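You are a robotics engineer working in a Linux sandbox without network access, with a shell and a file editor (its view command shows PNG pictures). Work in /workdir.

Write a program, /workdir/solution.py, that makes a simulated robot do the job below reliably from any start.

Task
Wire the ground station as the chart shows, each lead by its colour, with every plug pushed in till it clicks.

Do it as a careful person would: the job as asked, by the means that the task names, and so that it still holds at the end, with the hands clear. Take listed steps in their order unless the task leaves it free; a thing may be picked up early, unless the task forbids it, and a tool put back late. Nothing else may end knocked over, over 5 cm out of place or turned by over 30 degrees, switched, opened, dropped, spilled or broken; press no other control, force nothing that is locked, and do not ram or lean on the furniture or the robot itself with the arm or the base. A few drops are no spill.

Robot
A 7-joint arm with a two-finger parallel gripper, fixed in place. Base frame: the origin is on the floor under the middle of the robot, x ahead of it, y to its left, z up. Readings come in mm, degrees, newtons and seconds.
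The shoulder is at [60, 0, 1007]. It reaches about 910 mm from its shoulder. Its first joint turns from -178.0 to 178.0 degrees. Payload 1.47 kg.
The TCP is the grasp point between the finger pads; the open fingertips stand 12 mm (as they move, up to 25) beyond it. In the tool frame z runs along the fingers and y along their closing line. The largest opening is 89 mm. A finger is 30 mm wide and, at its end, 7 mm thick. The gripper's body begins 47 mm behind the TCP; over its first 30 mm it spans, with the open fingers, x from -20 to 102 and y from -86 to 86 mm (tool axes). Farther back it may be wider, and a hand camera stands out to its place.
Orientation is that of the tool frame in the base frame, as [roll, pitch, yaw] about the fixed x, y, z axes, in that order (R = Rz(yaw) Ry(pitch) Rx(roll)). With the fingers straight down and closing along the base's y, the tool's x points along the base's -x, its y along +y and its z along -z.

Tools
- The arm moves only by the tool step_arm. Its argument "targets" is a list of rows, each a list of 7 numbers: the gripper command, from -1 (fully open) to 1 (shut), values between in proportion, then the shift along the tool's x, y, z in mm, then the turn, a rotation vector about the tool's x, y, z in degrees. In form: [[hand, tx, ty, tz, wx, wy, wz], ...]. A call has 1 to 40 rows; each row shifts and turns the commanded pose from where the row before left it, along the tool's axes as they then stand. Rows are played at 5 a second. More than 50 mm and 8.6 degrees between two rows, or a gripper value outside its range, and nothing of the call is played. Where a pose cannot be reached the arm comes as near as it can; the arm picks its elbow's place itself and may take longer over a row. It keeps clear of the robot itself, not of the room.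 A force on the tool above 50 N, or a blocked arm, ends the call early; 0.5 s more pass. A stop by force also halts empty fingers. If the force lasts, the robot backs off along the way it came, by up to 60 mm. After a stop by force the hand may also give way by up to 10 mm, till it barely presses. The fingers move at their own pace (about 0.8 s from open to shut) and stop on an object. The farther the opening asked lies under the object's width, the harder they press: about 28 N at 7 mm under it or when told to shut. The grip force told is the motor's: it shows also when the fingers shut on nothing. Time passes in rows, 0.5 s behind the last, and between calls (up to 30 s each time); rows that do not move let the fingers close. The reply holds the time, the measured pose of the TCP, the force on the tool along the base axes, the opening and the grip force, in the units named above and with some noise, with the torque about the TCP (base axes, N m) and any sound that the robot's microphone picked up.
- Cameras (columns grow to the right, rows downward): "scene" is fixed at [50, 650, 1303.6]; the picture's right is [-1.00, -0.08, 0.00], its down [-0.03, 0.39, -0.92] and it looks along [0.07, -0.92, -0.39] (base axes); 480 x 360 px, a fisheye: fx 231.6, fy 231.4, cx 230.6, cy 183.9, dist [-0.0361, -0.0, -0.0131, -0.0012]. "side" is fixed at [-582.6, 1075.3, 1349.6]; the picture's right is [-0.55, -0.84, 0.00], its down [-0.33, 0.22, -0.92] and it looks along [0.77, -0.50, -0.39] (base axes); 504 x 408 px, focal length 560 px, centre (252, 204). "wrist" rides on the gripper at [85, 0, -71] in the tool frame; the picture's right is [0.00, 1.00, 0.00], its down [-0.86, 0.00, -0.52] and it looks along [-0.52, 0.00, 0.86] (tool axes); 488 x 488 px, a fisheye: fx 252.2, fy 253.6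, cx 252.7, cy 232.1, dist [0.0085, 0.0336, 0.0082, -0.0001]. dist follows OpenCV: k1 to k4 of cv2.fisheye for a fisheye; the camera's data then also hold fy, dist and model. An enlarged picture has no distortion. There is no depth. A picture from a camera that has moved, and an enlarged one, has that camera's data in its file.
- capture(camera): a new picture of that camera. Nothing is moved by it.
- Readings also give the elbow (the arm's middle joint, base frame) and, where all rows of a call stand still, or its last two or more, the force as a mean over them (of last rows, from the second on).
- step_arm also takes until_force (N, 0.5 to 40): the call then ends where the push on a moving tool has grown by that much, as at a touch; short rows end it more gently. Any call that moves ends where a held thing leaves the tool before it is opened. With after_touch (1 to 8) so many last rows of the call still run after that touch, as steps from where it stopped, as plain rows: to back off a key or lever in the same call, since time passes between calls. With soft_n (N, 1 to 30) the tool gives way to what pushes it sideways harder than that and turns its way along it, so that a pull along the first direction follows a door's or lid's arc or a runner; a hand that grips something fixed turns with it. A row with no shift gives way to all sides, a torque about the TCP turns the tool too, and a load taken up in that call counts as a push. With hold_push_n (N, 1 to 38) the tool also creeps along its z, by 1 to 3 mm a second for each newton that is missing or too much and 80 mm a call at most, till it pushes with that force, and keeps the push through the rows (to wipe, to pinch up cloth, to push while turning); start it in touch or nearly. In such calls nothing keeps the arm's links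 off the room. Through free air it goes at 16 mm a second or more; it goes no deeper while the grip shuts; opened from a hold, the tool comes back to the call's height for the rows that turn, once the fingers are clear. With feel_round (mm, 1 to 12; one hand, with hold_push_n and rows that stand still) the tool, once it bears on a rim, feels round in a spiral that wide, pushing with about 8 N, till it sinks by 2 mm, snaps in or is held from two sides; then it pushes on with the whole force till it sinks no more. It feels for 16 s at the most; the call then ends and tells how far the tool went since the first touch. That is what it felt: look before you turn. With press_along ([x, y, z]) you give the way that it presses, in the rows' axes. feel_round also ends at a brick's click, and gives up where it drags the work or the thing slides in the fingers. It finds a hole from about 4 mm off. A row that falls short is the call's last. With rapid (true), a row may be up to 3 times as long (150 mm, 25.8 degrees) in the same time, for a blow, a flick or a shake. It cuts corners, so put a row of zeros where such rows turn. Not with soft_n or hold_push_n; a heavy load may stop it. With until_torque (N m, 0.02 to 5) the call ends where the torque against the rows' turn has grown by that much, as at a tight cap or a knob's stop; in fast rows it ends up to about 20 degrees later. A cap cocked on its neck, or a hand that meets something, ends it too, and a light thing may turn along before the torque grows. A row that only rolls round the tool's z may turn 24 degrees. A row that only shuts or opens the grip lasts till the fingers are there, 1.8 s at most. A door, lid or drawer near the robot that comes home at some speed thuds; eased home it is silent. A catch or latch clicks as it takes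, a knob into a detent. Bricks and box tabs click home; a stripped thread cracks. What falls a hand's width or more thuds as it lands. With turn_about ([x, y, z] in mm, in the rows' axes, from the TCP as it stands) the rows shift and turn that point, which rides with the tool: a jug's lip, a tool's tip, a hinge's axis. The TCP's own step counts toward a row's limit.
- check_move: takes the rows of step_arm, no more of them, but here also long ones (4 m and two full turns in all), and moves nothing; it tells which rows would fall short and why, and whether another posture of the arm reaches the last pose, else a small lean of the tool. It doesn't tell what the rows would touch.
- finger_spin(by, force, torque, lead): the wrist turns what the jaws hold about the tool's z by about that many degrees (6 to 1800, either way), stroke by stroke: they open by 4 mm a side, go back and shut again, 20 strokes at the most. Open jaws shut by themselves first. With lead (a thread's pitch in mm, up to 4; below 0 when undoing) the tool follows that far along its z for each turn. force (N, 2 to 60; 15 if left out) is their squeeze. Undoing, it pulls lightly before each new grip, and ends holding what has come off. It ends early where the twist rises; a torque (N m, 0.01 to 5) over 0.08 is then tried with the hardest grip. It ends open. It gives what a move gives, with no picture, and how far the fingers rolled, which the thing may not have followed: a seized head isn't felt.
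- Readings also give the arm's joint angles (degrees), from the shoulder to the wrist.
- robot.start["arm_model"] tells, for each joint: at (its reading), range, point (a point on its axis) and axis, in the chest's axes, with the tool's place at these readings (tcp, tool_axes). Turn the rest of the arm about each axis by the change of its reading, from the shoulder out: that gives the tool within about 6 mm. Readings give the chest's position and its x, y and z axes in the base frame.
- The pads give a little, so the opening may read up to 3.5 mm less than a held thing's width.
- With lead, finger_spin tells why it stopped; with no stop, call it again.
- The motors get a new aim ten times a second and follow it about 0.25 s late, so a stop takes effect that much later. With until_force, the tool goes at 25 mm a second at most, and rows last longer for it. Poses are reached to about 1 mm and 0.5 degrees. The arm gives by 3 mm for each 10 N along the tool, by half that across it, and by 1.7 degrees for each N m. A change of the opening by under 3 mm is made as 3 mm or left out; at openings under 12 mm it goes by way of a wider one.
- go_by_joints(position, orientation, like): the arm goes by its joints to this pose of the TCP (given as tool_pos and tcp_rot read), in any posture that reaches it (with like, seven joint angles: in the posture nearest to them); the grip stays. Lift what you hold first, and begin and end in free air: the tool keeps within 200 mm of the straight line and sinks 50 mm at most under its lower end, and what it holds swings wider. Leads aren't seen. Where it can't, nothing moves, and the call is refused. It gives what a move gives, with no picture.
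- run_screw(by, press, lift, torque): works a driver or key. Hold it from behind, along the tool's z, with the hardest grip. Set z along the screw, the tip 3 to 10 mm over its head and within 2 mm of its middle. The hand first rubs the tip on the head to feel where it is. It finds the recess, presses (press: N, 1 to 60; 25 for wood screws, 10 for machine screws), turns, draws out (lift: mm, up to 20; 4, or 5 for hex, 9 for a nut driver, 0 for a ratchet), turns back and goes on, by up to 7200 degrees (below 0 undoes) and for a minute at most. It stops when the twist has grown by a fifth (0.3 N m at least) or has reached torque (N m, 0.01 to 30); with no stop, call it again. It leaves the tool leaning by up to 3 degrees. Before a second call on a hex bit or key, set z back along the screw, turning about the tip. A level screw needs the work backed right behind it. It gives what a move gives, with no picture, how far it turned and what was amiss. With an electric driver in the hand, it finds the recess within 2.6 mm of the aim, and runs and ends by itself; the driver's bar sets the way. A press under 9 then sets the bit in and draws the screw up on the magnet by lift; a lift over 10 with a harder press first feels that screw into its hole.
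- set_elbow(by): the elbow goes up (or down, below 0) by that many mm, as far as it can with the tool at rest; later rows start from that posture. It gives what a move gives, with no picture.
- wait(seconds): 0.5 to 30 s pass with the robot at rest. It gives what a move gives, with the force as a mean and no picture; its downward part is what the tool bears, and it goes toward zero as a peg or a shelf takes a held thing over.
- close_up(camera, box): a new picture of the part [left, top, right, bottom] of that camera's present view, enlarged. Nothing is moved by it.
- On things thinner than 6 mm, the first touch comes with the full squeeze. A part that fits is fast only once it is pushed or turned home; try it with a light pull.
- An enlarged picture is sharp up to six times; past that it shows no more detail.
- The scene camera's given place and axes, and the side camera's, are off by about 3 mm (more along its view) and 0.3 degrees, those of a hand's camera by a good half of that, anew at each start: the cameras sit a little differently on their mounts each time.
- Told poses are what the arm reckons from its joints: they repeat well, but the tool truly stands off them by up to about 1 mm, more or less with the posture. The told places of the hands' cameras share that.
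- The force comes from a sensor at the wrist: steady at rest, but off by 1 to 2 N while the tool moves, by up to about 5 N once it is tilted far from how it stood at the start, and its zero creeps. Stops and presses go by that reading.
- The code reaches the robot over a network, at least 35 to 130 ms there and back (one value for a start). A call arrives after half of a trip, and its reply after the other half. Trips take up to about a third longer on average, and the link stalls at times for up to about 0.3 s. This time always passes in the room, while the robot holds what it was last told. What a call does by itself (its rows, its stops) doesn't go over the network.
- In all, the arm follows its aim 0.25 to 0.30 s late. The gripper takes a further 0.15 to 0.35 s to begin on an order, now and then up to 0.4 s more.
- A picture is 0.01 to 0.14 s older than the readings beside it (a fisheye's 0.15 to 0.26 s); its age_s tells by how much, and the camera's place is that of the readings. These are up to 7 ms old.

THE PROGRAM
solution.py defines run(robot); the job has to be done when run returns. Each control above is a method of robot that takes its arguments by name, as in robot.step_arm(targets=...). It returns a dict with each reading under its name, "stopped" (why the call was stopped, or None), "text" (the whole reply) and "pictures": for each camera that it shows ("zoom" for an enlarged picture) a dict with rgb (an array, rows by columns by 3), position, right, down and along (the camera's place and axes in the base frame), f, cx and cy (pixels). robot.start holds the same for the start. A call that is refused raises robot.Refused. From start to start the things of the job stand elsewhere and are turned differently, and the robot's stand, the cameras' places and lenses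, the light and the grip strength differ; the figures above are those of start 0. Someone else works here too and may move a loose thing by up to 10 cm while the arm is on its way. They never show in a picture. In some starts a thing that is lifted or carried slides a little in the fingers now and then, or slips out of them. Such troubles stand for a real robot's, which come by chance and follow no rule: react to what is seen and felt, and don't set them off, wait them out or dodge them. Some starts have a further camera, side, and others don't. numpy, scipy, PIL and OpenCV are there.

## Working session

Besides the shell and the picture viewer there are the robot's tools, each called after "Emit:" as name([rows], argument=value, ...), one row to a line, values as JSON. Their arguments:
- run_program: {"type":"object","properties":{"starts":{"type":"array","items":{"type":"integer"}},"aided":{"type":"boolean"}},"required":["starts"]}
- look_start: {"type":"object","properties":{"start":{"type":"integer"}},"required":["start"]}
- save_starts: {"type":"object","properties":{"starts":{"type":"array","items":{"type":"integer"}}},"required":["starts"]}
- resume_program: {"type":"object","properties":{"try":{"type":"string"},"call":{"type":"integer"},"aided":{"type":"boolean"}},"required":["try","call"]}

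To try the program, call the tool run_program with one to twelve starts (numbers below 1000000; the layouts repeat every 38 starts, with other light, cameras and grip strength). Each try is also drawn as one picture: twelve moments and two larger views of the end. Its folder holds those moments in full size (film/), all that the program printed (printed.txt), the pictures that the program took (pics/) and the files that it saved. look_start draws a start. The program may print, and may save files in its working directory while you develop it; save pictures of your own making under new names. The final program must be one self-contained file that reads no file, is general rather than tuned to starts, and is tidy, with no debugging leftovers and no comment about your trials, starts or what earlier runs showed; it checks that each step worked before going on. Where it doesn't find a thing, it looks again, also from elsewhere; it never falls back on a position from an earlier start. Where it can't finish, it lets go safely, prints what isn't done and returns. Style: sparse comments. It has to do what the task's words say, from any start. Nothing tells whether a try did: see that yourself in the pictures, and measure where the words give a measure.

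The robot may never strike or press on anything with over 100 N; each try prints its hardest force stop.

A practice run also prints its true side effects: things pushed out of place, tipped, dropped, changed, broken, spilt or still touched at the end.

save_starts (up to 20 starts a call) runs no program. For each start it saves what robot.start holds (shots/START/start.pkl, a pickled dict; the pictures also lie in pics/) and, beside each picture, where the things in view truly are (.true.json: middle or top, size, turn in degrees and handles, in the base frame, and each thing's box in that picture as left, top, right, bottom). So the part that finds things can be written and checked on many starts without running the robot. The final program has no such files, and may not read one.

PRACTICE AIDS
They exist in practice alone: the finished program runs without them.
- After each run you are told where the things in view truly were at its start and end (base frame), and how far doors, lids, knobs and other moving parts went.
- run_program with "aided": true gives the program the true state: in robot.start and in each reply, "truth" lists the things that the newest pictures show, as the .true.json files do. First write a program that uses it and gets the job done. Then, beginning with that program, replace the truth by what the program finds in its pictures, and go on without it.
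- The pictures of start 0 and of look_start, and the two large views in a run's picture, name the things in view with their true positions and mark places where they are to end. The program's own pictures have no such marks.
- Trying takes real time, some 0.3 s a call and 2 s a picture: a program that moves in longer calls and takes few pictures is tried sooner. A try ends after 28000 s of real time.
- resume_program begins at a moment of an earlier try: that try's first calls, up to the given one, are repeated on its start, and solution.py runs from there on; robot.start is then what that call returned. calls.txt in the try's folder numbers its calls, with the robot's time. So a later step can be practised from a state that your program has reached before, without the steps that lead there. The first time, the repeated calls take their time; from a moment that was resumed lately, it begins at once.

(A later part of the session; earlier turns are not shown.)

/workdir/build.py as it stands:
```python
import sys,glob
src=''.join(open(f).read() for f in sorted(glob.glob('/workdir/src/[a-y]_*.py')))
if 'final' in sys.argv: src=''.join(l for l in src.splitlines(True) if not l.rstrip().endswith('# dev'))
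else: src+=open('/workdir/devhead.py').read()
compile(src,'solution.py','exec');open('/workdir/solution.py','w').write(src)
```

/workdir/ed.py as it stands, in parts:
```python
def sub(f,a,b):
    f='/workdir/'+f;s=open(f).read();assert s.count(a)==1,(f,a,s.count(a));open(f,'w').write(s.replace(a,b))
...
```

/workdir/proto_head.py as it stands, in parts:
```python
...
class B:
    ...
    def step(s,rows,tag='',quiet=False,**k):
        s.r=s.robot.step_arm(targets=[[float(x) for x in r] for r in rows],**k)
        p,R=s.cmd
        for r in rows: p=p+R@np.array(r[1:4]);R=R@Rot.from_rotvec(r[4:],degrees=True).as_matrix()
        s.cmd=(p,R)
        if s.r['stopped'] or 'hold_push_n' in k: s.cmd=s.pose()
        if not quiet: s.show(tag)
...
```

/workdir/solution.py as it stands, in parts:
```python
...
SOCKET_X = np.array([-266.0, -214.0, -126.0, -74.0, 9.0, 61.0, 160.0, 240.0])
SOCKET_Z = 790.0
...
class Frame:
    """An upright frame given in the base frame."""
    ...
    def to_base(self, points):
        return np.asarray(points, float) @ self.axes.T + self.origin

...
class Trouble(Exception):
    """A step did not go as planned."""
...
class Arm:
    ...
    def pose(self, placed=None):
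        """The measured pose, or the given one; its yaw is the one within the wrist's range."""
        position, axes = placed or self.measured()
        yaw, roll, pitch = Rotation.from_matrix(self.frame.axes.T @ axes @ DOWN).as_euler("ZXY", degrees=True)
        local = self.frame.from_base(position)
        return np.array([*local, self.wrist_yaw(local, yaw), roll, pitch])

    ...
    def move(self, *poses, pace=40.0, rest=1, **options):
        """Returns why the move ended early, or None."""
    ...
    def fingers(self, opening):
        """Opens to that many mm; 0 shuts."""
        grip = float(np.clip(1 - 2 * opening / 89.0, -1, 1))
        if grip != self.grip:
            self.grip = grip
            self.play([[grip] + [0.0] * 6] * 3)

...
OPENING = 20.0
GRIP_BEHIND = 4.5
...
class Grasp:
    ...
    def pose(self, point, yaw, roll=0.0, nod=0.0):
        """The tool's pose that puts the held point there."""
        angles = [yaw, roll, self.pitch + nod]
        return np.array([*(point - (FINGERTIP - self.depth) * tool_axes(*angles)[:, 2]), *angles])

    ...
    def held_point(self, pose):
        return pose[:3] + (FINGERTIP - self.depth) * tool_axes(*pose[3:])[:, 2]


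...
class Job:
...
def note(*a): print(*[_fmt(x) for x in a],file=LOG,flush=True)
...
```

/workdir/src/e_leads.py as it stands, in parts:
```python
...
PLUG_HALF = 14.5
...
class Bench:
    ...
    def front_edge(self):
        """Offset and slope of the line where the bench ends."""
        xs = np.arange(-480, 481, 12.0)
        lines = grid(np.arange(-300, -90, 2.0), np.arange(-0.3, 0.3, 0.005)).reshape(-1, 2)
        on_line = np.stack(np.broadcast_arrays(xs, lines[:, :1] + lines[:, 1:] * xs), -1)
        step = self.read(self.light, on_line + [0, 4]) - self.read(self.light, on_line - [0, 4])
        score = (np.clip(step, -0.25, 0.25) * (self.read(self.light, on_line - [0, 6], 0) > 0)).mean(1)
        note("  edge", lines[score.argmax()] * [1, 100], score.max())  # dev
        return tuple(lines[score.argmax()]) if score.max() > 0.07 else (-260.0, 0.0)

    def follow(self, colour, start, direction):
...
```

Emit:
run_program(starts=[152,155,158,159,160,161,162,163,164,165,166,167])

```text
start 152: the program ran to its end; ended at 634 s after 343 calls; force stops 0; side effects: none; picture: runs/018_start152/film.png
truly, at the start (base frame, mm): red lead middle [167.0, 548.0, 754.0]; red plug middle [86.0, 639.0, 756.0], turned 40.0 degrees; red plug middle [244.0, 453.0, 756.0], turned -140.0 degrees; yellow lead middle [321.0, 479.0, 753.0]; yellow plug middle [178.0, 646.0, 756.0], turned 41.0 degrees; yellow plug middle [467.0, 316.0, 756.0], turned -139.0 degrees; green lead middle [622.0, 164.0, 755.0]; green plug middle [563.0, 273.0, 757.0], turned 28.0 degrees; green plug middle [698.0, 65.0, 757.0], turned -140.0 degrees; blue lead middle [563.0, 227.0, 753.0]; blue plug middle [376.0, 365.0, 756.0], turned 53.0 degrees; blue plug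 middle [746.0, 85.0, 756.0], turned -127.0 degrees
truly, at the end (base frame, mm): red lead middle [299.0, 437.0, 784.0]; red plug middle [315.0, 514.0, 790.0], turned -46.0 degrees; red plug middle [378.0, 452.0, 790.0], turned -44.0 degrees; yellow lead middle [314.0, 392.0, 769.0]; yellow plug middle [280.0, 552.0, 790.0], turned -44.0 degrees; yellow plug middle [476.0, 359.0, 790.0], turned -45.0 degrees; green lead middle [500.0, 239.0, 785.0]; green plug middle [512.0, 321.0, 790.0], turned -44.0 degrees; green plug middle [583.0, 252.0, 790.0], turned -45.0 degrees; blue lead middle [464.0, 242.0, 769.0]; blue plug middle [415.0, 415.0, 790.0], turned -44.0 degrees; blue plug middle [637.0, 194.0, 790.0], turned -46.0 degrees; ground station middle [577.0, 473.0, 848.0], turned -45.0 degrees; top plate middle [892.0, -6.0, 767.0], turned -49.0 degrees
truly, parts that move: yellow mailer right inner wall turns from 90 (shut) to 0 (open) degrees: -0 at the start, -0 to -0 on the way, -0 at the end
All eight plugs have clicked home.

start 155: the program ran to its end; ended at 625 s after 344 calls; force stops 0; side effects: none; picture: runs/018_start155/film.png
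truly, at the start (base frame, mm): red lead middle [83.0, 583.0, 754.0]; red plug middle [2.0, 674.0, 756.0], turned 42.0 degrees; red plug middle [160.0, 487.0, 756.0], turned -139.0 degrees; yellow lead middle [183.0, 443.0, 753.0]; yellow plug middle [29.0, 598.0, 756.0], turned 54.0 degrees; yellow plug middle [328.0, 278.0, 756.0], turned -140.0 degrees; green lead middle [494.0, 209.0, 755.0]; green plug middle [392.0, 280.0, 757.0], turned 53.0 degrees; green plug middle [606.0, 155.0, 756.0], turned -114.0 degrees; blue lead middle [466.0, 216.0, 753.0]; blue plug middle [307.0, 384.0, 756.0], turned 43.0 degrees; blue plug middle [625.0, 49.0, 757.0], turned -128.0 degrees
truly, at the end (base frame, mm): red lead middle [158.0, 492.0, 784.0]; red plug middle [175.0, 569.0, 790.0], turned -46.0 degrees; red plug middle [236.0, 506.0, 790.0], turned -45.0 degrees; yellow lead middle [170.0, 448.0, 768.0]; yellow plug middle [140.0, 607.0, 790.0], turned -45.0 degrees; yellow plug middle [332.0, 411.0, 790.0], turned -46.0 degrees; green lead middle [356.0, 292.0, 784.0]; green plug middle [369.0, 375.0, 790.0], turned -46.0 degrees; green plug middle [438.0, 303.0, 790.0], turned -46.0 degrees; blue lead middle [320.0, 295.0, 768.0]; blue plug middle [274.0, 469.0, 790.0], turned -44.0 degrees; blue plug middle [492.0, 245.0, 790.0], turned -47.0 degrees; ground station middle [436.0, 525.0, 848.0], turned -46.0 degrees; top plate middle [786.0, 30.0, 767.0], turned -49.0 degrees
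truly, parts that move: yellow mailer right inner wall turns from 90 (shut) to 0 (open) degrees: -0 at the start, -0 to -0 on the way, -0 at the end; yellow mailer right wall top turns from 90 (shut) to 0 (open) degrees: -0 at the start, -0 to -0 on the way, -0 at the end; yellow mailer right outer wall turns from 90 (shut) to 0 (open) degrees: -0 at the start, -0 to -0 on the way, -0 at the end; yellow mailer right front ear turns from 90 (shut) to 0 (open) degrees: -0 at the start, -0 to -0 on the way, -0 at the end
All eight plugs have clicked home.

start 158: the program ran to its end; ended at 686 s after 373 calls; force stops 0; side effects: none; picture: runs/018_start158/film.png
truly, at the start (base frame, mm): red lead middle [212.0, 511.0, 754.0]; red plug middle [119.0, 590.0, 756.0], turned 48.0 degrees; red plug middle [302.0, 428.0, 756.0], turned -132.0 degrees; yellow lead middle [353.0, 461.0, 753.0]; yellow plug middle [199.0, 618.0, 756.0], turned 45.0 degrees; yellow plug middle [511.0, 309.0, 756.0], turned -135.0 degrees; green lead middle [720.0, 115.0, 754.0]; green plug middle [613.0, 179.0, 756.0], turned 60.0 degrees; green plug middle [829.0, 55.0, 756.0], turned -120.0 degrees; blue lead middle [543.0, 187.0, 753.0]; blue plug middle [359.0, 329.0, 756.0], turned 52.0 degrees; blue plug middle [723.0, 40.0, 756.0], turned -128.0 degrees; ground station middle [610.0, 444.0, 848.0], turned -45.0 degrees
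truly, at the end (base frame, mm): red lead middle [332.0, 407.0, 785.0]; red plug middle [349.0, 485.0, 790.0], turned -45.0 degrees; red plug middle [410.0, 422.0, 790.0], turned -44.0 degrees; yellow lead middle [346.0, 363.0, 769.0]; yellow plug middle [314.0, 523.0, 790.0], turned -45.0 degrees; yellow plug middle [508.0, 329.0, 790.0], turned -45.0 degrees; green lead middle [533.0, 210.0, 785.0]; green plug middle [545.0, 292.0, 790.0], turned -45.0 degrees; green plug middle [615.0, 222.0, 790.0], turned -45.0 degrees; blue lead middle [496.0, 212.0, 769.0]; blue plug middle [448.0, 386.0, 790.0], turned -43.0 degrees; blue plug middle [670.0, 165.0, 790.0], turned -46.0 degrees; ground station middle [610.0, 444.0, 848.0], turned -45.0 degrees; top plate middle [928.0, -41.0, 767.0], turned -49.0 degrees
truly, parts that move: yellow mailer right inner wall turns from 90 (shut) to 0 (open) degrees: -0 at the start, -0 to -0 on the way, -0 at the end
All eight plugs have clicked home.

start 159: the program ran to its end; ended at 884 s after 462 calls; force stops 0; side effects: none; picture: runs/018_start159/film.png
truly, at the start (base frame, mm): red lead middle [206.0, 357.0, 754.0]; red plug middle [145.0, 463.0, 756.0], turned 29.0 degrees; red plug middle [262.0, 249.0, 756.0], turned -151.0 degrees; yellow lead middle [339.0, 231.0, 753.0]; yellow plug middle [197.0, 398.0, 756.0], turned 41.0 degrees; yellow plug middle [486.0, 68.0, 756.0], turned -139.0 degrees; green lead middle [676.0, -107.0, 754.0]; green plug middle [582.0, -26.0, 756.0], turned 50.0 degrees; green plug middle [774.0, -184.0, 756.0], turned -130.0 degrees; blue lead middle [696.0, -45.0, 753.0]; blue plug middle [514.0, 100.0, 756.0], turned 51.0 degrees; ground station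 middle [602.0, 257.0, 848.0], turned -44.0 degrees
truly, at the end (base frame, mm): red lead middle [326.0, 217.0, 780.0]; red plug middle [341.0, 295.0, 789.0], turned -44.0 degrees; red plug middle [403.0, 233.0, 790.0], turned -44.0 degrees; yellow lead middle [345.0, 175.0, 773.0]; yellow plug middle [305.0, 333.0, 790.0], turned -44.0 degrees; yellow plug middle [502.0, 141.0, 790.0], turned -44.0 degrees; green lead middle [528.0, 22.0, 785.0]; green plug middle [539.0, 104.0, 790.0], turned -44.0 degrees; green plug middle [610.0, 36.0, 790.0], turned -44.0 degrees; blue lead middle [491.0, 24.0, 769.0]; blue plug middle [441.0, 197.0, 790.0], turned -43.0 degrees; blue plug middle [665.0, -22.0, 790.0], turned -46.0 degrees; ground station middle [602.0, 257.0, 848.0], turned -44.0 degrees; top plate middle [928.0, -253.0, 767.0], turned -49.0 degrees
truly, parts that move: yellow mailer right inner wall turns from 90 (shut) to 0 (open) degrees: -0 at the start, -0 to -0 on the way, -0 at the end; yellow mailer right wall top turns from 90 (shut) to 0 (open) degrees: -0 at the start, -0 to -0 on the way, -0 at the end; yellow mailer right outer wall turns from 90 (shut) to 0 (open) degrees: -0 at the start, -0 to -0 on the way, -0 at the end; yellow mailer right front ear turns from 90 (shut) to 0 (open) degrees: -0 at the start, -0 to -0 on the way, -0 at the end
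the arm stopped on its way (stopped in row 3: the held thing left the tool; the commanded pose is now the measured one)
the arm stopped on its way (stopped in row 3: the held thing left the tool; the commanded pose is now the measured one)
the arm stopped on its way (stopped in row 3: the held thing left the tool; the commanded pose is now the measured one)
All eight plugs have clicked home.

start 160: the program ran to its end; ended at 778 s after 393 calls; force stops 0; side effects: none; picture: runs/018_start160/film.png
truly, at the start (base frame, mm): red lead middle [217.0, 324.0, 754.0]; red plug middle [131.0, 411.0, 756.0], turned 43.0 degrees; red plug middle [299.0, 233.0, 756.0], turned -137.0 degrees; yellow lead middle [338.0, 326.0, 753.0]; yellow plug middle [215.0, 508.0, 756.0], turned 35.0 degrees; yellow plug middle [465.0, 147.0, 756.0], turned -145.0 degrees; green lead middle [740.0, -2.0, 754.0]; green plug middle [630.0, 57.0, 756.0], turned 63.0 degrees; green plug middle [852.0, -56.0, 756.0], turned -117.0 degrees; blue lead middle [520.0, 115.0, 753.0]; blue plug middle [381.0, 301.0, 756.0], turned 36.0 degrees; blue plug middle [655.0, -75.0, 756.0], turned -144.0 degrees; ground station middle [633.0, 320.0, 848.0], turned -44.0 degrees
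truly, at the end (base frame, mm): red lead middle [356.0, 280.0, 784.0]; red plug middle [372.0, 358.0, 790.0], turned -45.0 degrees; red plug middle [435.0, 296.0, 790.0], turned -44.0 degrees; yellow lead middle [371.0, 235.0, 770.0]; yellow plug middle [336.0, 395.0, 790.0], turned -44.0 degrees; yellow plug middle [533.0, 204.0, 790.0], turned -44.0 degrees; green lead middle [560.0, 86.0, 784.0]; green plug middle [571.0, 168.0, 790.0], turned -44.0 degrees; green plug middle [643.0, 100.0, 790.0], turned -44.0 degrees; blue lead middle [525.0, 87.0, 769.0]; blue plug middle [473.0, 260.0, 790.0], turned -43.0 degrees; blue plug middle [698.0, 42.0, 790.0], turned -44.0 degrees; ground station middle [633.0, 321.0, 848.0], turned -44.0 degrees; top plate middle [928.0, -182.0, 767.0], turned -49.0 degrees
truly, parts that move: yellow mailer right inner wall turns from 90 (shut) to 0 (open) degrees: -0 at the start, -0 to -0 on the way, -0 at the end
the arm stopped on its way (stopped in row 2: the held thing left the tool; the commanded pose is now the measured one)
All eight plugs have clicked home.

start 161: the program ran to its end; ended at 634 s after 348 calls; force stops 0; side effects: none; picture: runs/018_start161/film.png
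truly, at the start (base frame, mm): red lead middle [205.0, 375.0, 754.0]; red plug middle [129.0, 472.0, 756.0], turned 37.0 degrees; red plug middle [275.0, 276.0, 756.0], turned -143.0 degrees; yellow lead middle [326.0, 308.0, 753.0]; yellow plug middle [181.0, 472.0, 756.0], turned 41.0 degrees; yellow plug middle [494.0, 170.0, 756.0], turned -122.0 degrees; green lead middle [664.0, -13.0, 754.0]; green plug middle [572.0, 71.0, 756.0], turned 49.0 degrees; green plug middle [760.0, -92.0, 756.0], turned -131.0 degrees; blue lead middle [529.0, 69.0, 753.0]; blue plug middle [361.0, 230.0, 756.0], turned 45.0 degrees; blue plug middle [692.0, -96.0, 756.0], turned -135.0 degrees; ground station middle [651.0, 277.0, 848.0], turned -47.0 degrees
truly, at the end (base frame, mm): red lead middle [372.0, 253.0, 784.0]; red plug middle [392.0, 330.0, 790.0], turned -48.0 degrees; red plug middle [451.0, 264.0, 790.0], turned -47.0 degrees; yellow lead middle [384.0, 207.0, 769.0]; yellow plug middle [358.0, 369.0, 790.0], turned -47.0 degrees; yellow plug middle [544.0, 167.0, 790.0], turned -48.0 degrees; green lead middle [563.0, 47.0, 785.0]; green plug middle [579.0, 129.0, 790.0], turned -47.0 degrees; green plug middle [646.0, 56.0, 790.0], turned -48.0 degrees; blue lead middle [527.0, 49.0, 773.0]; blue plug middle [487.0, 226.0, 790.0], turned -46.0 degrees; blue plug middle [699.0, -4.0, 790.0], turned -49.0 degrees; ground station middle [651.0, 277.0, 848.0], turned -47.0 degrees; top plate middle [928.0, -182.0, 767.0], turned -49.0 degrees; motor arm middle [935.0, -350.0, 767.0], turned 139.0 degrees
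truly, parts that move: yellow mailer right inner wall turns from 90 (shut) to 0 (open) degrees: -0 at the start, -0 to -0 on the way, -0 at the end
All eight plugs have clicked home.

start 162: the program ran to its end; ended at 618 s after 331 calls; force stops 0; side effects: none; picture: runs/018_start162/film.png
truly, at the start (base frame, mm): red lead middle [322.0, 483.0, 754.0]; red plug middle [229.0, 563.0, 756.0], turned 48.0 degrees; red plug middle [410.0, 398.0, 756.0], turned -132.0 degrees; yellow lead middle [434.0, 444.0, 753.0]; yellow plug middle [284.0, 604.0, 756.0], turned 44.0 degrees; yellow plug middle [588.0, 288.0, 756.0], turned -136.0 degrees; green lead middle [768.0, 99.0, 754.0]; green plug middle [657.0, 156.0, 756.0], turned 61.0 degrees; green plug middle [881.0, 47.0, 756.0], turned -120.0 degrees; blue lead middle [684.0, 157.0, 754.0]; blue plug middle [507.0, 306.0, 756.0], turned 49.0 degrees; blue plug middle [855.0, 1.0, 757.0], turned -126.0 degrees
truly, at the end (base frame, mm): red lead middle [428.0, 427.0, 784.0]; red plug middle [450.0, 502.0, 790.0], turned -50.0 degrees; red plug middle [508.0, 436.0, 790.0], turned -49.0 degrees; yellow lead middle [439.0, 381.0, 769.0]; yellow plug middle [419.0, 544.0, 790.0], turned -49.0 degrees; yellow plug middle [597.0, 334.0, 790.0], turned -50.0 degrees; green lead middle [613.0, 215.0, 784.0]; green plug middle [632.0, 295.0, 790.0], turned -49.0 degrees; green plug middle [696.0, 220.0, 790.0], turned -49.0 degrees; blue lead middle [577.0, 218.0, 770.0]; blue plug middle [541.0, 395.0, 790.0], turned -48.0 degrees; blue plug middle [746.0, 158.0, 790.0], turned -51.0 degrees; ground station middle [708.0, 441.0, 848.0], turned -49.0 degrees
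truly, parts that move: yellow mailer right inner wall turns from 90 (shut) to 0 (open) degrees: -0 at the start, -0 to -0 on the way, -0 at the end; yellow mailer right wall top turns from 90 (shut) to 0 (open) degrees: -0 at the start, -0 to -0 on the way, -0 at the end; yellow mailer right outer wall turns from 90 (shut) to 0 (open) degrees: -0 at the start, -0 to -0 on the way, -0 at the end
All eight plugs have clicked home.

start 163: the program ran to its end; ended at 658 s after 336 calls; force stops 0; side effects: none; picture: runs/018_start163/film.png
truly, at the start (base frame, mm): red lead middle [248.0, 413.0, 754.0]; red plug middle [161.0, 498.0, 756.0], turned 49.0 degrees; red plug middle [318.0, 314.0, 756.0], turned -147.0 degrees; yellow lead middle [359.0, 331.0, 753.0]; yellow plug middle [221.0, 502.0, 756.0], turned 40.0 degrees; yellow plug middle [501.0, 164.0, 756.0], turned -140.0 degrees; green lead middle [664.0, 76.0, 754.0]; green plug middle [567.0, 154.0, 756.0], turned 53.0 degrees; blue lead middle [541.0, 122.0, 753.0]; blue plug middle [349.0, 253.0, 756.0], turned 55.0 degrees
truly, at the end (base frame, mm): red lead middle [302.0, 360.0, 784.0]; red plug middle [313.0, 438.0, 790.0], turned -41.0 degrees; red plug middle [380.0, 381.0, 790.0], turned -40.0 degrees; yellow lead middle [320.0, 317.0, 769.0]; yellow plug middle [276.0, 474.0, 790.0], turned -41.0 degrees; yellow plug middle [483.0, 294.0, 790.0], turned -41.0 degrees; green lead middle [518.0, 178.0, 785.0]; green plug middle [524.0, 261.0, 790.0], turned -40.0 degrees; green plug middle [599.0, 197.0, 790.0], turned -41.0 degrees; blue lead middle [481.0, 177.0, 769.0]; blue plug middle [419.0, 346.0, 790.0], turned -39.0 degrees; blue plug middle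 [658.0, 143.0, 790.0], turned -42.0 degrees; ground station middle [577.0, 417.0, 848.0], turned -41.0 degrees; top plate middle [892.0, -76.0, 767.0], turned -49.0 degrees
truly, parts that move: yellow mailer right inner wall turns from 90 (shut) to 0 (open) degrees: -0 at the start, -0 to -0 on the way, -0 at the end
All eight plugs have clicked home.

start 164: the program ran to its end; ended at 622 s after 334 calls; force stops 0; side effects: none; picture: runs/018_start164/film.png
truly, at the start (base frame, mm): red lead middle [222.0, 388.0, 754.0]; red plug middle [139.0, 478.0, 756.0], turned 42.0 degrees; red plug middle [302.0, 295.0, 756.0], turned -138.0 degrees; yellow lead middle [368.0, 413.0, 753.0]; yellow plug middle [242.0, 593.0, 756.0], turned 36.0 degrees; yellow plug middle [499.0, 237.0, 756.0], turned -144.0 degrees; green lead middle [605.0, 53.0, 757.0]; green plug middle [510.0, 134.0, 756.0], turned -131.0 degrees; green plug middle [698.0, -30.0, 756.0], turned 51.0 degrees; blue lead middle [619.0, 104.0, 753.0]; blue plug middle [422.0, 229.0, 756.0], turned 56.0 degrees; blue plug middle [810.0, -28.0, 756.0], turned -125.0 degrees
truly, at the end (base frame, mm): red lead middle [341.0, 353.0, 784.0]; red plug middle [358.0, 430.0, 790.0], turned -47.0 degrees; red plug middle [420.0, 367.0, 790.0], turned -45.0 degrees; yellow lead middle [354.0, 309.0, 769.0]; yellow plug middle [325.0, 470.0, 790.0], turned -45.0 degrees; yellow plug middle [515.0, 272.0, 790.0], turned -46.0 degrees; green lead middle [538.0, 152.0, 791.0]; green plug middle [551.0, 234.0, 790.0], turned 134.0 degrees; green plug middle [621.0, 164.0, 790.0], turned 134.0 degrees; blue lead middle [502.0, 156.0, 769.0]; blue plug middle [457.0, 330.0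, 790.0], turned -45.0 degrees; blue plug middle [674.0, 105.0, 790.0], turned -47.0 degrees; ground station middle [619.0, 385.0, 848.0], turned -46.0 degrees
truly, parts that move: yellow mailer right inner wall turns from 90 (shut) to 0 (open) degrees: -0 at the start, -0 to -0 on the way, -0 at the end; yellow mailer right wall top turns from 90 (shut) to 0 (open) degrees: -0 at the start, -0 to -0 on the way, -0 at the end; yellow mailer right front ear turns from 90 (shut) to 0 (open) degrees: -0 at the start, -0 to -0 on the way, -0 at the end; yellow mailer right outer wall turns from 90 (shut) to 0 (open) degrees: -0 at the start, -0 to -0 on the way, -0 at the end
All eight plugs have clicked home.

start 165: the program ran to its end; ended at 717 s after 402 calls; force stops 0; side effects: none; picture: runs/018_start165/film.png
truly, at the start (base frame, mm): red lead middle [414.0, 134.0, 754.0]; red plug middle [426.0, 256.0, 756.0], turned -7.0 degrees; red plug middle [396.0, 13.0, 756.0], turned 173.0 degrees; yellow lead middle [463.0, 46.0, 753.0]; yellow plug middle [503.0, 262.0, 756.0], turned -10.0 degrees; yellow plug middle [430.0, -171.0, 756.0], turned 170.0 degrees; green lead middle [479.0, -450.0, 754.0]; green plug middle [448.0, -329.0, 756.0], turned 16.0 degrees; green plug middle [516.0, -568.0, 756.0], turned -164.0 degrees; blue lead middle [431.0, -321.0, 753.0]; blue plug middle [410.0, -90.0, 756.0], turned 4.0 degrees; blue plug middle [446.0, -553.0, 756.0], turned -176.0 degrees
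truly, at the end (base frame, mm): red lead middle [418.0, -22.0, 784.0]; red plug middle [483.0, 24.0, 790.0], turned -88.0 degrees; red plug middle [487.0, -64.0, 790.0], turned -87.0 degrees; yellow lead middle [398.0, -65.0, 770.0]; yellow plug middle [484.0, 76.0, 790.0], turned -87.0 degrees; yellow plug middle [494.0, -199.0, 790.0], turned -88.0 degrees; green lead middle [433.0, -303.0, 785.0]; green plug middle [498.0, -251.0, 790.0], turned -87.0 degrees; green plug middle [502.0, -349.0, 790.0], turned -88.0 degrees; blue lead middle [409.0, -278.0, 769.0]; blue plug middle [489.0, -116.0, 790.0], turned -86.0 degrees; blue plug middle [504.0, -430.0, 790.0], turned -87.0 degrees; ground station middle [648.0, -183.0, 848.0], turned -87.0 degrees; top plate middle [527.0, -735.0, 767.0], turned -94.0 degrees
truly, parts that move: yellow mailer right inner wall turns from 90 (shut) to 0 (open) degrees: -0 at the start, -0 to -0 on the way, -0 at the end; yellow mailer right wall top turns from 90 (shut) to 0 (open) degrees: -0 at the start, -0 to -0 on the way, -0 at the end
All eight plugs have clicked home.

start 166: the program ran to its end; ended at 608 s after 340 calls; force stops 0; side effects: none; picture: runs/018_start166/film.png
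truly, at the start (base frame, mm): red lead middle [172.0, 389.0, 754.0]; red plug middle [99.0, 487.0, 756.0], turned 35.0 degrees; red plug middle [236.0, 285.0, 757.0], turned -150.0 degrees; yellow lead middle [264.0, 295.0, 753.0]; yellow plug middle [91.0, 430.0, 756.0], turned 53.0 degrees; yellow plug middle [441.0, 165.0, 756.0], turned -127.0 degrees; green lead middle [656.0, -57.0, 754.0]; green plug middle [567.0, 30.0, 756.0], turned 47.0 degrees; green plug middle [750.0, -139.0, 756.0], turned -133.0 degrees; blue lead middle [446.0, 33.0, 753.0]; blue plug middle [277.0, 192.0, 756.0], turned 46.0 degrees; blue plug middle [611.0, -131.0, 756.0], turned -134.0 degrees; ground station middle [617.0, 263.0, 848.0], turned -46.0 degrees
truly, at the end (base frame, mm): red lead middle [339.0, 231.0, 784.0]; red plug middle [356.0, 308.0, 790.0], turned -46.0 degrees; red plug middle [418.0, 245.0, 790.0], turned -45.0 degrees; yellow lead middle [353.0, 185.0, 769.0]; yellow plug middle [322.0, 347.0, 790.0], turned -45.0 degrees; yellow plug middle [514.0, 150.0, 790.0], turned -46.0 degrees; green lead middle [537.0, 31.0, 785.0]; green plug middle [551.0, 113.0, 790.0], turned -45.0 degrees; green plug middle [619.0, 42.0, 790.0], turned -46.0 degrees; blue lead middle [502.0, 33.0, 770.0]; blue plug middle [455.0, 207.0, 790.0], turned -44.0 degrees; blue plug middle [674.0, -16.0, 790.0], turned -46.0 degrees; ground station middle [617.0, 263.0, 848.0], turned -46.0 degrees; top plate middle [892.0, -218.0, 767.0], turned -49.0 degrees
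truly, parts that move: yellow mailer right inner wall turns from 90 (shut) to 0 (open) degrees: -0 at the start, -0 to -0 on the way, -0 at the end
the arm stopped on its way (stopped in row 2: the held thing left the tool; the commanded pose is now the measured one)
All eight plugs have clicked home.

start 167: the program ran to its end; ended at 771 s after 406 calls; force stops 0; side effects: none; picture: runs/018_start167/film.png
truly, at the start (base frame, mm): red lead middle [150.0, 388.0, 754.0]; red plug middle [58.0, 468.0, 756.0], turned 48.0 degrees; red plug middle [239.0, 303.0, 756.0], turned -132.0 degrees; yellow lead middle [294.0, 371.0, 753.0]; yellow plug middle [163.0, 548.0, 756.0], turned 37.0 degrees; yellow plug middle [429.0, 199.0, 756.0], turned -143.0 degrees; green lead middle [598.0, 53.0, 755.0]; green plug middle [518.0, 149.0, 757.0], turned 45.0 degrees; green plug middle [674.0, -45.0, 757.0], turned -144.0 degrees; blue lead middle [548.0, 91.0, 753.0]; blue plug middle [345.0, 201.0, 756.0], turned 57.0 degrees; blue plug middle [733.0, -40.0, 756.0], turned -143.0 degrees; ground station middle [596.0, 310.0, 848.0], turned -45.0 degrees
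truly, at the end (base frame, mm): red lead middle [319.0, 271.0, 784.0]; red plug middle [335.0, 349.0, 790.0], turned -45.0 degrees; red plug middle [398.0, 287.0, 790.0], turned -44.0 degrees; yellow lead middle [334.0, 226.0, 770.0]; yellow plug middle [300.0, 388.0, 790.0], turned -44.0 degrees; yellow plug middle [495.0, 195.0, 790.0], turned -45.0 degrees; green lead middle [521.0, 76.0, 785.0]; green plug middle [533.0, 159.0, 790.0], turned -44.0 degrees; green plug middle [603.0, 89.0, 790.0], turned -45.0 degrees; blue lead middle [486.0, 77.0, 769.0]; blue plug middle [435.0, 250.0, 790.0], turned -43.0 degrees; blue plug middle [658.0, 31.0, 790.0], turned -45.0 degrees; ground station middle [597.0, 310.0, 848.0], turned -45.0 degrees; top plate middle [892.0, -147.0, 767.0], turned -49.0 degrees
truly, parts that move: yellow mailer right inner wall turns from 90 (shut) to 0 (open) degrees: -0 at the start, -0 to -0 on the way, -0 at the end
All eight plugs have clicked home.
```

```bash
cd /workdir && python3 lg.py 018 | cut -c1-1100
```

```text
018_start152 | R2@41 (-226,-109) snap15 | R1@118 (-289,-109) snap4 | G5@169 shiftG:cord>[467.4,-110.9] (326,-60 d1.5) | G5@207 shiftG:cord>[195.1,-115.3] (336,-64 d1.5) | G5@249 (146,-100) snap15 | G6@318 (215,-129) felt[-0.8,-6.4,0.9] snap19 | B3@397 (-62,-77) snap7 | B7@456 (302,-50 r15 d1.7) snap6 | Y4@510 (26,-52 r8 d3.7) snap14 | Y0@572 (-341,-23) snap6 end 8 633.8
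018_start155 | R2@43 shiftY:cord>[-118.6,-101.1] (-34,-101 d1.5) | R2@82 (-171,-83) snap7 | R1@147 (-288,-98) snap10 | G5@204 (152,-64 r-8 d3.4) felt[0.4,-5.0,2.2] snap11 | G6@279 shiftG:plug>[233.4,-87.3] (217,-59 r8 p-8 d1.6) | G6@315 (226,-89) snap9 | B3@372 (15,-53 r-8 d3.7) snap5 | B7@436 (305,-73) snap10 | Y4@496 (9,-86 r-15 d1.7) snap9 | Y0@559 (-351,-88) snap7 end 8 624.9
018_start158 | R2@43 shiftY:plug>[-11.5,-76] (18,-35 r22 d-0.4) | R2@85 (-212,-89) snap10 | R1@157 (-289,-110) snap15 | G5@222 shiftG:plug>[149.4,-115.5] (199,-51 r-22 d-0.4) | G5@262 (149,-118) snap8 | G6@333 shiftG:cord>[175.1,-119.5] (172,-100 d8.3) | G6@368 (224,-120) snap10 | B3@430 (-92,-117) snap8 | B7@494 (304,-79) snap6 | Y4@548 (-11,-79) snap15 | Y0@613 (-342,-34) snap14 end 8 686.1
018_start159 | R2@43 shiftY:plug>[-430,-79] (-382,-42 d1.5) | R2@85 shiftB:plug>[-7.5,-132.3] (52,-39 r-15 d1.7) | R2@131 (-243,-101 d1.5) snap12 | R1@205 (-294,-75 d1.5) snap22 | G5@279 (190,-75 d1.5) !!SLIP | G5@320 (187,-78 d1.5) snap16 | G6@401 (212,-121) !!SLIP | G6@435 (212,-122) snap11 | B3@497 (-7,-132) !!SLIP | B3@542 (-12,-131) snap14 | B7@618 shiftB:plug>[305.4,-80.4] (300,-48 r15 d1.7) | B7@654 (304,-81) felt[1.1,-5.6,0.4] snap16 | Y4@741 (20,-72) snap15 | Y0@810 (-354,-70) snap12 end 8 884.1
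018_start160 | R2@46 shiftB:plug>[400.6,-129.2] (285,-129) | R2@89 (-185,-155) !!SLIP | R2@132 (-184,-155) snap15 | R1@213 (-287,-137) snap11 | G5@276 shiftG:plug>[98.7,-123] (191,-58 r-22 d-0.4) | G5@321 (93,-122) snap15 | G6@398 (225,-95 d1.5) felt[-1.1,-8.6,3.1] snap13 | Y4@480 (-8,-102) snap8 | Y0@543 (-331,-45 r-15 d1.7) snap12 | B3@606 (-48,-68) felt[-0.3,-6.0,0.9] snap16 | B7@696 (309,-121) snap16 end 8 777.6
018_start161 | G5@43 shiftY:plug>[-29.4,-67.9] (-32,-56 r15 d1.7) | G5@84 shiftB:cord>[144,-118.5] (64,-89 d1.5) | R2@123 (-259,-137) snap16 | R1@199 (-288,-116) snap9 | G5@256 (106,-62 r-15 d1.7) snap11 | G6@325 (210,-94) snap14 | B3@390 (-77,-105) snap6 | B7@451 (306,-96) snap10 | Y4@510 (-30,-72) snap10 | Y0@570 (-343,-78) snap6 end 8 634.4
018_start162 | R2@43 shiftY:plug>[-23.4,-70.8] (32,-54 r8 d3.7) | R2@86 (-166,-115) snap9 | R1@153 (-287,-131) snap12 | G5@216 (190,-81 d1.5) snap12 | G6@296 (208,-88 p-8 d4.0) snap7 | B3@355 (-25,-100) snap5 | B7@420 (303,-61 r8 d3.7) snap15 | Y4@484 (-23,-72) snap11 | Y0@547 (-342,-79) snap12 end 8 618.3
018_start163 | R2@46 shiftY:plug>[-428.6,-66.1] (-322,-28 p-8 d4.0) | R2@90 (-134,-105) snap11 | R1@160 (-288,-100) felt[-1.3,-5.7,4.7] snap15 | G5@241 (172,-68 r-8 d3.7) snap13 | G6@323 (224,-92 d1.5) snap5 | B3@382 (-61,-132) snap10 | B7@449 (307,-100) snap11 | Y4@512 (-16,-80) snap17 | Y0@581 (-344,-67) snap15 end 8 657.4
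018_start164 | R2@44 (-162,-150) snap16 | R1@119 (-286,-136) snap15 | G5@186 (112,-112) snap14 | G6@258 (223,-114) snap7 | B3@319 (-19,-108) snap9 | B7@385 shiftB:plug>[307.3,-80.2] (298,-50 r15 p-8 d-0.4) | B7@421 (305,-81) snap17 | Y4@485 (15,-51 r8 d3.7) snap16 | Y0@552 (-336,-3 r-8 d3.7) snap8 end 8 621.4
018_start165 | R2@43 shiftB:plug>[-83.2,-87] (-98,-93) | R2@82 (-212,-102) snap12 | R1@155 (-289,-101) snap15 | G5@225 shiftG:plug>[316.6,-108.7] (370,-10 p-8 d4.0) | G5@264 (84,-68 r-8 d3.7) snap16 | G6@335 (213,-122) snap10 | Y4@399 (-28,-77) snap14 | Y0@463 shiftY:plug>[-354,-73.1] (-322,-30 r-15 p-8 d-0.4) | Y0@501 (-347,-73) snap15 | B3@572 (-83,-87) snap8 | B7@635 (311,-81) snap14 end 8 716.6
018_start166 | G5@41 (139,-61 r-8 d3.7) snap17 | G6@119 (214,-105) snap13 | R2@181 (-287,-116 d1.5) snap6 | R1@251 (-296,-91 d1.5) snap9 | Y4@309 (-62,-60 r8 p-8 d1.6) snap8 | Y0@372 (-338,-113) !!SLIP | Y0@406 (-329,-97) snap14 | B3@470 (-182,-152) snap5 | B7@533 (290,-137) snap13 end 8 607.7
018_start167 | G5@43 shiftB:cord>[-41.6,-104.9] (-62,-105 d1.5) | G5@80 shiftG:plug>[106.5,-102.6] (65,-35 r15 d1.7) | G5@134 (107,-104) snap15 | G6@213 (211,-120) snap13 | R2@281 (-254,-116) snap14 | R1@354 (-288,-117) snap12 | Y4@416 (-48,-62 r15 d1.7) snap5 | Y0@480 (-328,-40 r-15 d1.7) snap9 | B3@540 (-91,-94) snap15 | B7@611 shiftB:cord>[35.1,-140.4] (42,-101 d11.0) | B7@651 shiftB:plug>[294.2,-95.5] (264,-52 r8 p-15 d-0.2) | B7@692 (295,-96) snap12 end 8 770.4
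```

View /workdir/runs/018_start159/film.png

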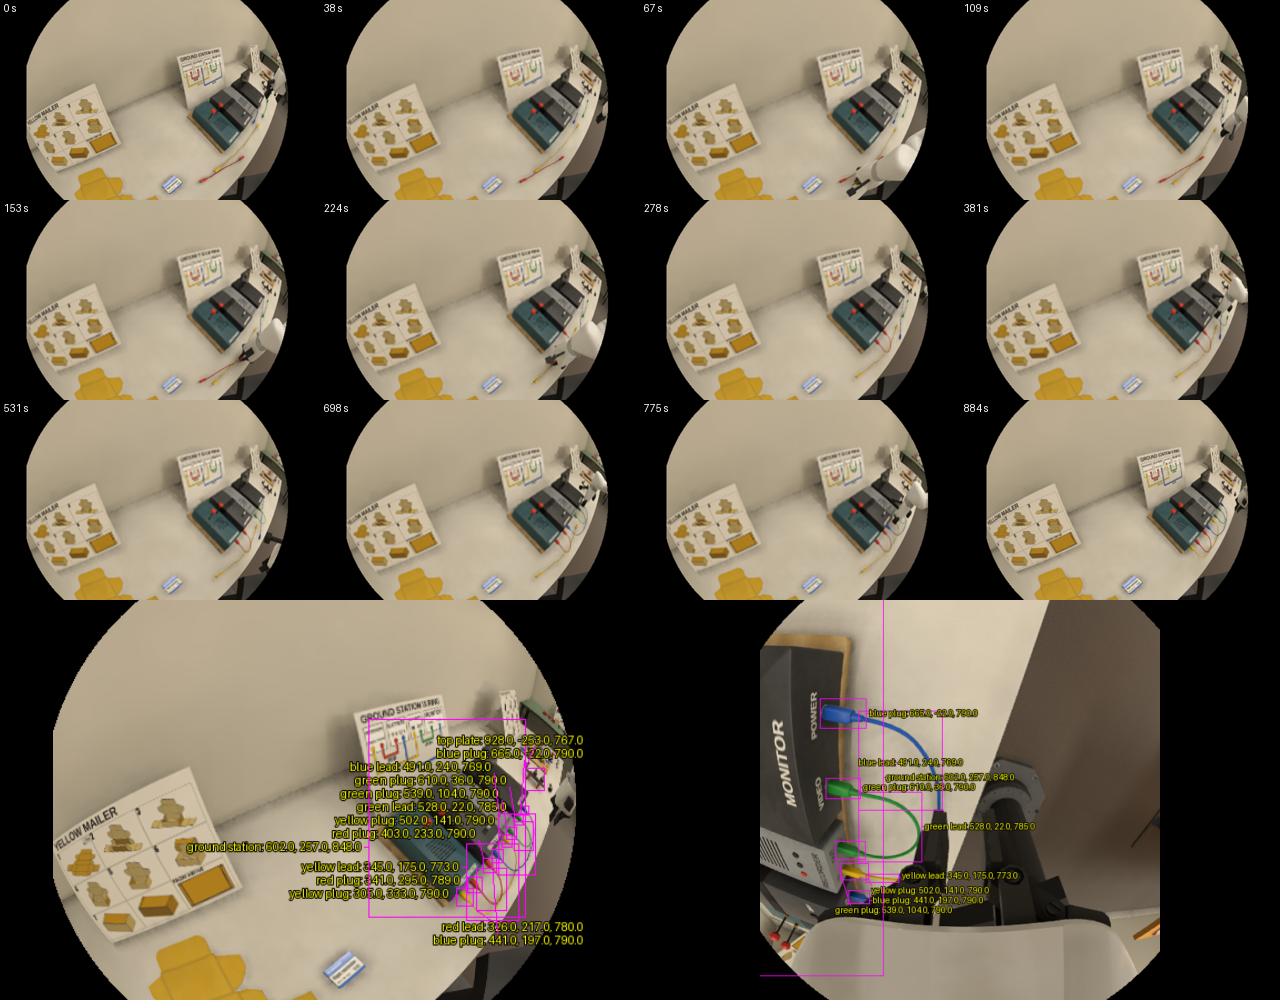

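```bash
cd /workdir && for d in runs/017_* runs/018_*; do echo -n "$d: "; grep -h '^  edge' $d/log.txt | awk '{print $NF}' | sort -n | head -1 | tr '\n' ' '; grep -h '^locate' $d/log.txt | cut -d' ' -f2 | tr '\n' ' '; echo -n ' | '; grep -h '^check' $d/log.txt | python3 -c "
import sys,ast
r=[]
for l in sys.stdin:
    a=l.split(' ',2)[2]; v=ast.literal_eval(a[:a.rindex(']')+1]); r.append((v[1],v[0],float(a.split()[-1])))
print('gap',min(x[0] for x in r),max(x[0] for x in r),'x',max(abs(x[1]) for x in r),'misfit',max(x[2] for x in r),end=' ')"; grep -h '^fit' $d/log.txt | awk '{print $NF}' | sort -n | tail -1; done; cat runs/018_start159/log.txt | grep -n -B6 -A3 TROUBLE | cut -c1-200 | head -60
```

```text
runs/017_start104: 0.24 0.7  | gap -2.0 -0.4 x 0.6 misfit 0.13 0.09
runs/017_start119: 0.25 0.53  | gap -2.2 -0.5 x 0.6 misfit 0.13 0.07
runs/017_start131: 0.24 0.51  | gap -2.7 -0.8 x 0.8 misfit 0.11 0.09
runs/017_start39: 0.24 0.55  | gap -2.2 0.2 x 1.0 misfit 0.12 0.08
runs/017_start40: 0.24 0.69  | gap -1.8 0.3 x 0.8 misfit 0.11 0.06
runs/017_start42: 0.24 0.76  | gap -1.4 -0.1 x 1.1 misfit 0.13 0.07
runs/018_start152: 0.24 0.55  | gap -2.7 -0.6 x 0.7 misfit 0.11 0.06
runs/018_start155: 0.25 0.66  | gap -2.2 -0.1 x 1.1 misfit 0.11 0.09
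runs/018_start158: 0.24 0.69  | gap -1.7 0.1 x 0.8 misfit 0.12 0.07
runs/018_start159: 0.24 0.7  | gap -2.0 -0.0 x 0.6 misfit 0.12 0.07
runs/018_start160: 0.24 0.74  | gap -2.6 -0.7 x 0.7 misfit 0.12 0.09
runs/018_start161: 0.24 0.73  | gap -2.0 -0.0 x 0.6 misfit 0.11 0.06
runs/018_start162: 0.25 0.4  | gap -2.3 0.0 x 0.5 misfit 0.1 0.07
runs/018_start163: 0.24 0.61  | gap -1.9 0.2 x 0.8 misfit 0.13 0.09
runs/018_start164: 0.24 0.45  | gap -1.7 0.5 x 1.0 misfit 0.11 0.06
runs/018_start165: 0.23 0.55  | gap -2.1 -0.5 x 0.9 misfit 0.12 0.07
runs/018_start166: 0.24 0.68  | gap -2.1 -0.1 x 0.8 misfit 0.1 0.09
runs/018_start167: 0.24 0.69  | gap -3.1 -1.2 x 1.0 misfit 0.12 0.06
115-  option blue 3 0.3 [True, 0, 0, 4.8]
116-step green 5 279.4 [-25.2, 24.3, 3.4, 91.6, 20.0, 58.1, -77.8]
117-rings [[4, 0.1], [5, 0.1]] [-0.0, -0.0, 0.0, -0.0]
118-fit green [185.7, -75.4, 756.6, 184.7, -0.0] 0.06
119-took green [190.2, -75.1, 780.0, 184.7, 0.0, 0.0] 1.5 12.7 [-0.2, 0.3, 0.1]
120-   ! 305.6 stopped in row 3: the held thing left the tool; the commanded pose is now the measured one []  [190.5, -77.0, 819.0, 184.7, 0.2, 0.2] 0.0
121:TROUBLE the arm stopped on its way (stopped in row 3: the held thing left the tool; the commanded pose is now the measured one)
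122-  edge [-168.0, -1.5] 0.24
123-  plug yellow 0.98 [25.5, -71.0] 12.0 435 [-418.3, -65.6]
124-  plug yellow 0.96 [-403.0, -67.0] 170.0 435 [40.7, -68.5]
--
161-  option blue 3 0.9 [True, 0, 0, 4.8]
162-step green 6 401.3 [40.0, -41.7, 27.0, 148.2, 18.7, 71.3, 8.8]
163-rings [[6, 0.0]] [-0.5, 0.1, -0.0, -0.0]
164-fit green [216.5, -120.6, 756.5, 8.1, -0.1] 0.06
165-took green [212.1, -121.2, 776.7, 8.1, 0.0, 0.0] 4.8 13.2 [-0.3, 0.2, 0.2]
166-   ! 421.0 stopped in row 3: the held thing left the tool; the commanded pose is now the measured one []  [210.7, -119.3, 833.5, 8.1, 0.1, 0.0] 0.0
167:TROUBLE the arm stopped on its way (stopped in row 3: the held thing left the tool; the commanded pose is now the measured one)
168-  edge [-168.0, -1.5] 0.24
169-  plug yellow 0.98 [27.0, -70.0] 12.0 435 [-416.1, -62.8]
170-  plug yellow 0.96 [-403.5, -67.0] 170.0 435 [40.3, -68.5]
--
202-  option blue 3 0.0 [True, 0, 0, 4.8]
203-step blue 3 497.3 [39.9, -41.9, 27.2, 148.2, 18.9, 71.5, 8.8]
204-rings [[3, 0.0]] [0.1, 0.1, 0.0, -0.0]
205-fit blue [-11.0, -134.3, 756.6, 203.1, 0.0] 0.05
206-took blue [-6.8, -132.5, 776.7, 203.1, 0.0, 0.0] 4.8 12.7 [-0.4, 0.2, 0.2]
207-   ! 523.1 stopped in row 3: the held thing left the tool; the commanded pose is now the measured one []  [-8.0, -132.0, 828.6, 203.0, -0.0, -0.3] 0.0
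208:TROUBLE the arm stopped on its way (stopped in row 3: the held thing left the tool; the commanded pose is now the measured one)
209-  edge [-168.0, -1.5] 0.24
210-  plug yellow 0.98 [-403.0, -67.0] 170.0 435 [40.7, -68.5]
211-  plug yellow 0.97 [25.0, -71.0] 12.0 435 [-418.8, -65.6]
```

```bash
cd /workdir && cat ed.py; cat lg.py; python3 -m pyflakes solution.py 2>&1 | head; awk 'length>120' src/*.py | cut -c1-150
```

```text
def sub(f,a,b):
    f='/workdir/'+f;s=open(f).read();assert s.count(a)==1,(f,a,s.count(a));open(f,'w').write(s.replace(a,b))
def between(f,a,b,new):
    f='/workdir/'+f;s=open(f).read();i=s.index(a);j=s.index(b,i) if b else len(s);open(f,'w').write(s[:i]+new+s[j:])
import sys,glob,re
for d in sorted(glob.glob('runs/'+sys.argv[1]+'*')):
    out=[];last=None
    for l in open(d+'/log.txt'):
        w=l.split()
        if l.startswith('step'): out.append(f'| {w[1][0].upper()}{w[2]}@{float(w[3]):.0f}')
        elif l.startswith('shift'): out.append('shift'+w[1][0].upper()+':'+w[2]+'>'+re.findall(r'\[.*?\]',l)[1].replace(' ','').replace('.0',''))
        elif l.startswith('took'):
            v=[float(x) for x in re.findall(r'-?\d+\.?\d*',l)]
            out.append(f'({v[0]:.0f},{v[1]:.0f}'+(f' r{v[4]:.0f}' if v[4] else '')+(f' p{v[5]:.0f}' if v[5] else '')+(f' d{v[6]}' if v[6]!=4.8 else '')+')')
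        elif l.startswith(' felt'): out.append('felt'+re.search(r'\[.*?\]',l).group(0).replace(' ',''))
        elif l.startswith(' push') and 'snap' in l: out.append('snap%d'%max(last,-float(w[6].strip(','))))
        elif l.startswith(' push'): last=-float(w[6].strip(','))
        elif l.startswith('TROUBLE'): out.append('!!'+('SLIP' if 'left the tool' in l else l[8:70].strip()))
        elif 'thud' in l or 'pop' in l: out.append('THUD' if 'thud' in l else 'POP')
        elif l.startswith('NOTE'): out.append(l[5:].strip())
        elif l.startswith('end'): out.append(f'end {l.count(":")} {w[-1]}')
    print(d[5:],' '.join(out))
python3.13: No module named pyflakes
    share has the leads as they appear on the bench's plane; lies has them where they are, for wired ones hang higher."""
        tops = np.max([self.read(top, point + offsets, 0) * (aside | (name != colour)) for name, top in self.tops.items()], 0)
MOVES = np.array([length * unit(way) for length in (20, 40, 60, 85, 115, 150) for way in range(0, 360, 20)]).repeat(5, 0)
            room = np.minimum(room, np.maximum(x - right - 5 if right < SOCKET_X[step.socket] else left - 5 - x, -125 - y))
    tried lists where that plug lay and where the lead was gripped in earlier attempts; shun is a plug to make way for."""
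            score -= weight * lack(from_point(chains, other.middle), gap) + 0.5 * lack(from_point(swept, other.middle), 16)
            poses = [grasp.pose(grasp.point + [*share * MOVES[i], SHIFT_LIFT * (share < 1)], grasp.yaw + share * TURNS[i],
        """Corrects the station's frame by the socket and its neighbours; tells whether the station had kept its place."""
            note("  option", step.colour, step.socket, round(cost, 1), grasp and (grasp.firm, grasp.roll, grasp.pitch, round(grasp.depth, 1)))  # dev
        arm.go(grasp.pose(at_height(place, max(height, grasp.point[2] + SHIFT_LIFT)), yaw, roll), pace=15, until_force=10)
        note("shift", colour, "plug" if plug else "cord", round(shift.score, 1), grasp.point, place, yaw - grasp.yaw)  # dev
        keep("foreseen", [], self, chain=FORESEEN[id(place)][0], before=FORESEEN[id(place)][1], point=grasp.point, place=place, colour=colour, turn=ya
```

```bash
cd /workdir && cp -r src src_v017 && cat > drill.py <<'EOF'

# ---- recovery drills (development only) ----
DONE=set()
_push,_carry,_next=Job.push_home,Job.carry,Job.next_step
def once(k):
    if k in DONE: return False
    DONE.add(k);note('NOTE drill',k);return True
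def push_home(self,socket,ahead):
    if socket in (3,) and once('half%d'%socket):
        arm,grasp=self.arm,self.held
        home=np.array([SOCKET_X[socket],-PLUG_HALF-GRIP_BEHIND,SOCKET_Z])
        arm.move(grasp.pose(home+[0,-15,0],90),pace=3)
        arm.move(grasp.pose(home+[0,-7,0],90),pace=2,until_force=4,rest=2)
        note('half',grasp.held_point(arm.pose())-home)
        return True
    return _push(self,socket,ahead)
def carry(self,step):
    _carry(self,step)
    if not step.first and step.socket in (1,6,7) and once('drop%d'%step.socket):
        self.arm.fingers(OPENING);self.arm.robot.wait(seconds=1)
        raise Trouble('drill drop')
def next_step(self,further):
    if len(self.wired)==2 and once('frame'):
        f=self.arm.frame;self.arm.frame=Frame(f.to_base([18,-12,0]),f.yaw+2.5)
    return _next(self,further)
Job.push_home,Job.carry,Job.next_step=push_home,carry,next_step
EOF
python3 - <<'EOF'
from ed import *
sub('src/e_leads.py','''        return tuple(lines[score.argmax()]) if score.max() > 0.07 else (-260.0, 0.0)
''','''        if score.max() < 0.07:
            raise Trouble("the edge of the bench was not found")
        return tuple(lines[score.argmax()])
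''')
EOF
python3 build.py && cat drill.py >> solution.py && python3 -c "import solution"
```

```text
(no output)
```

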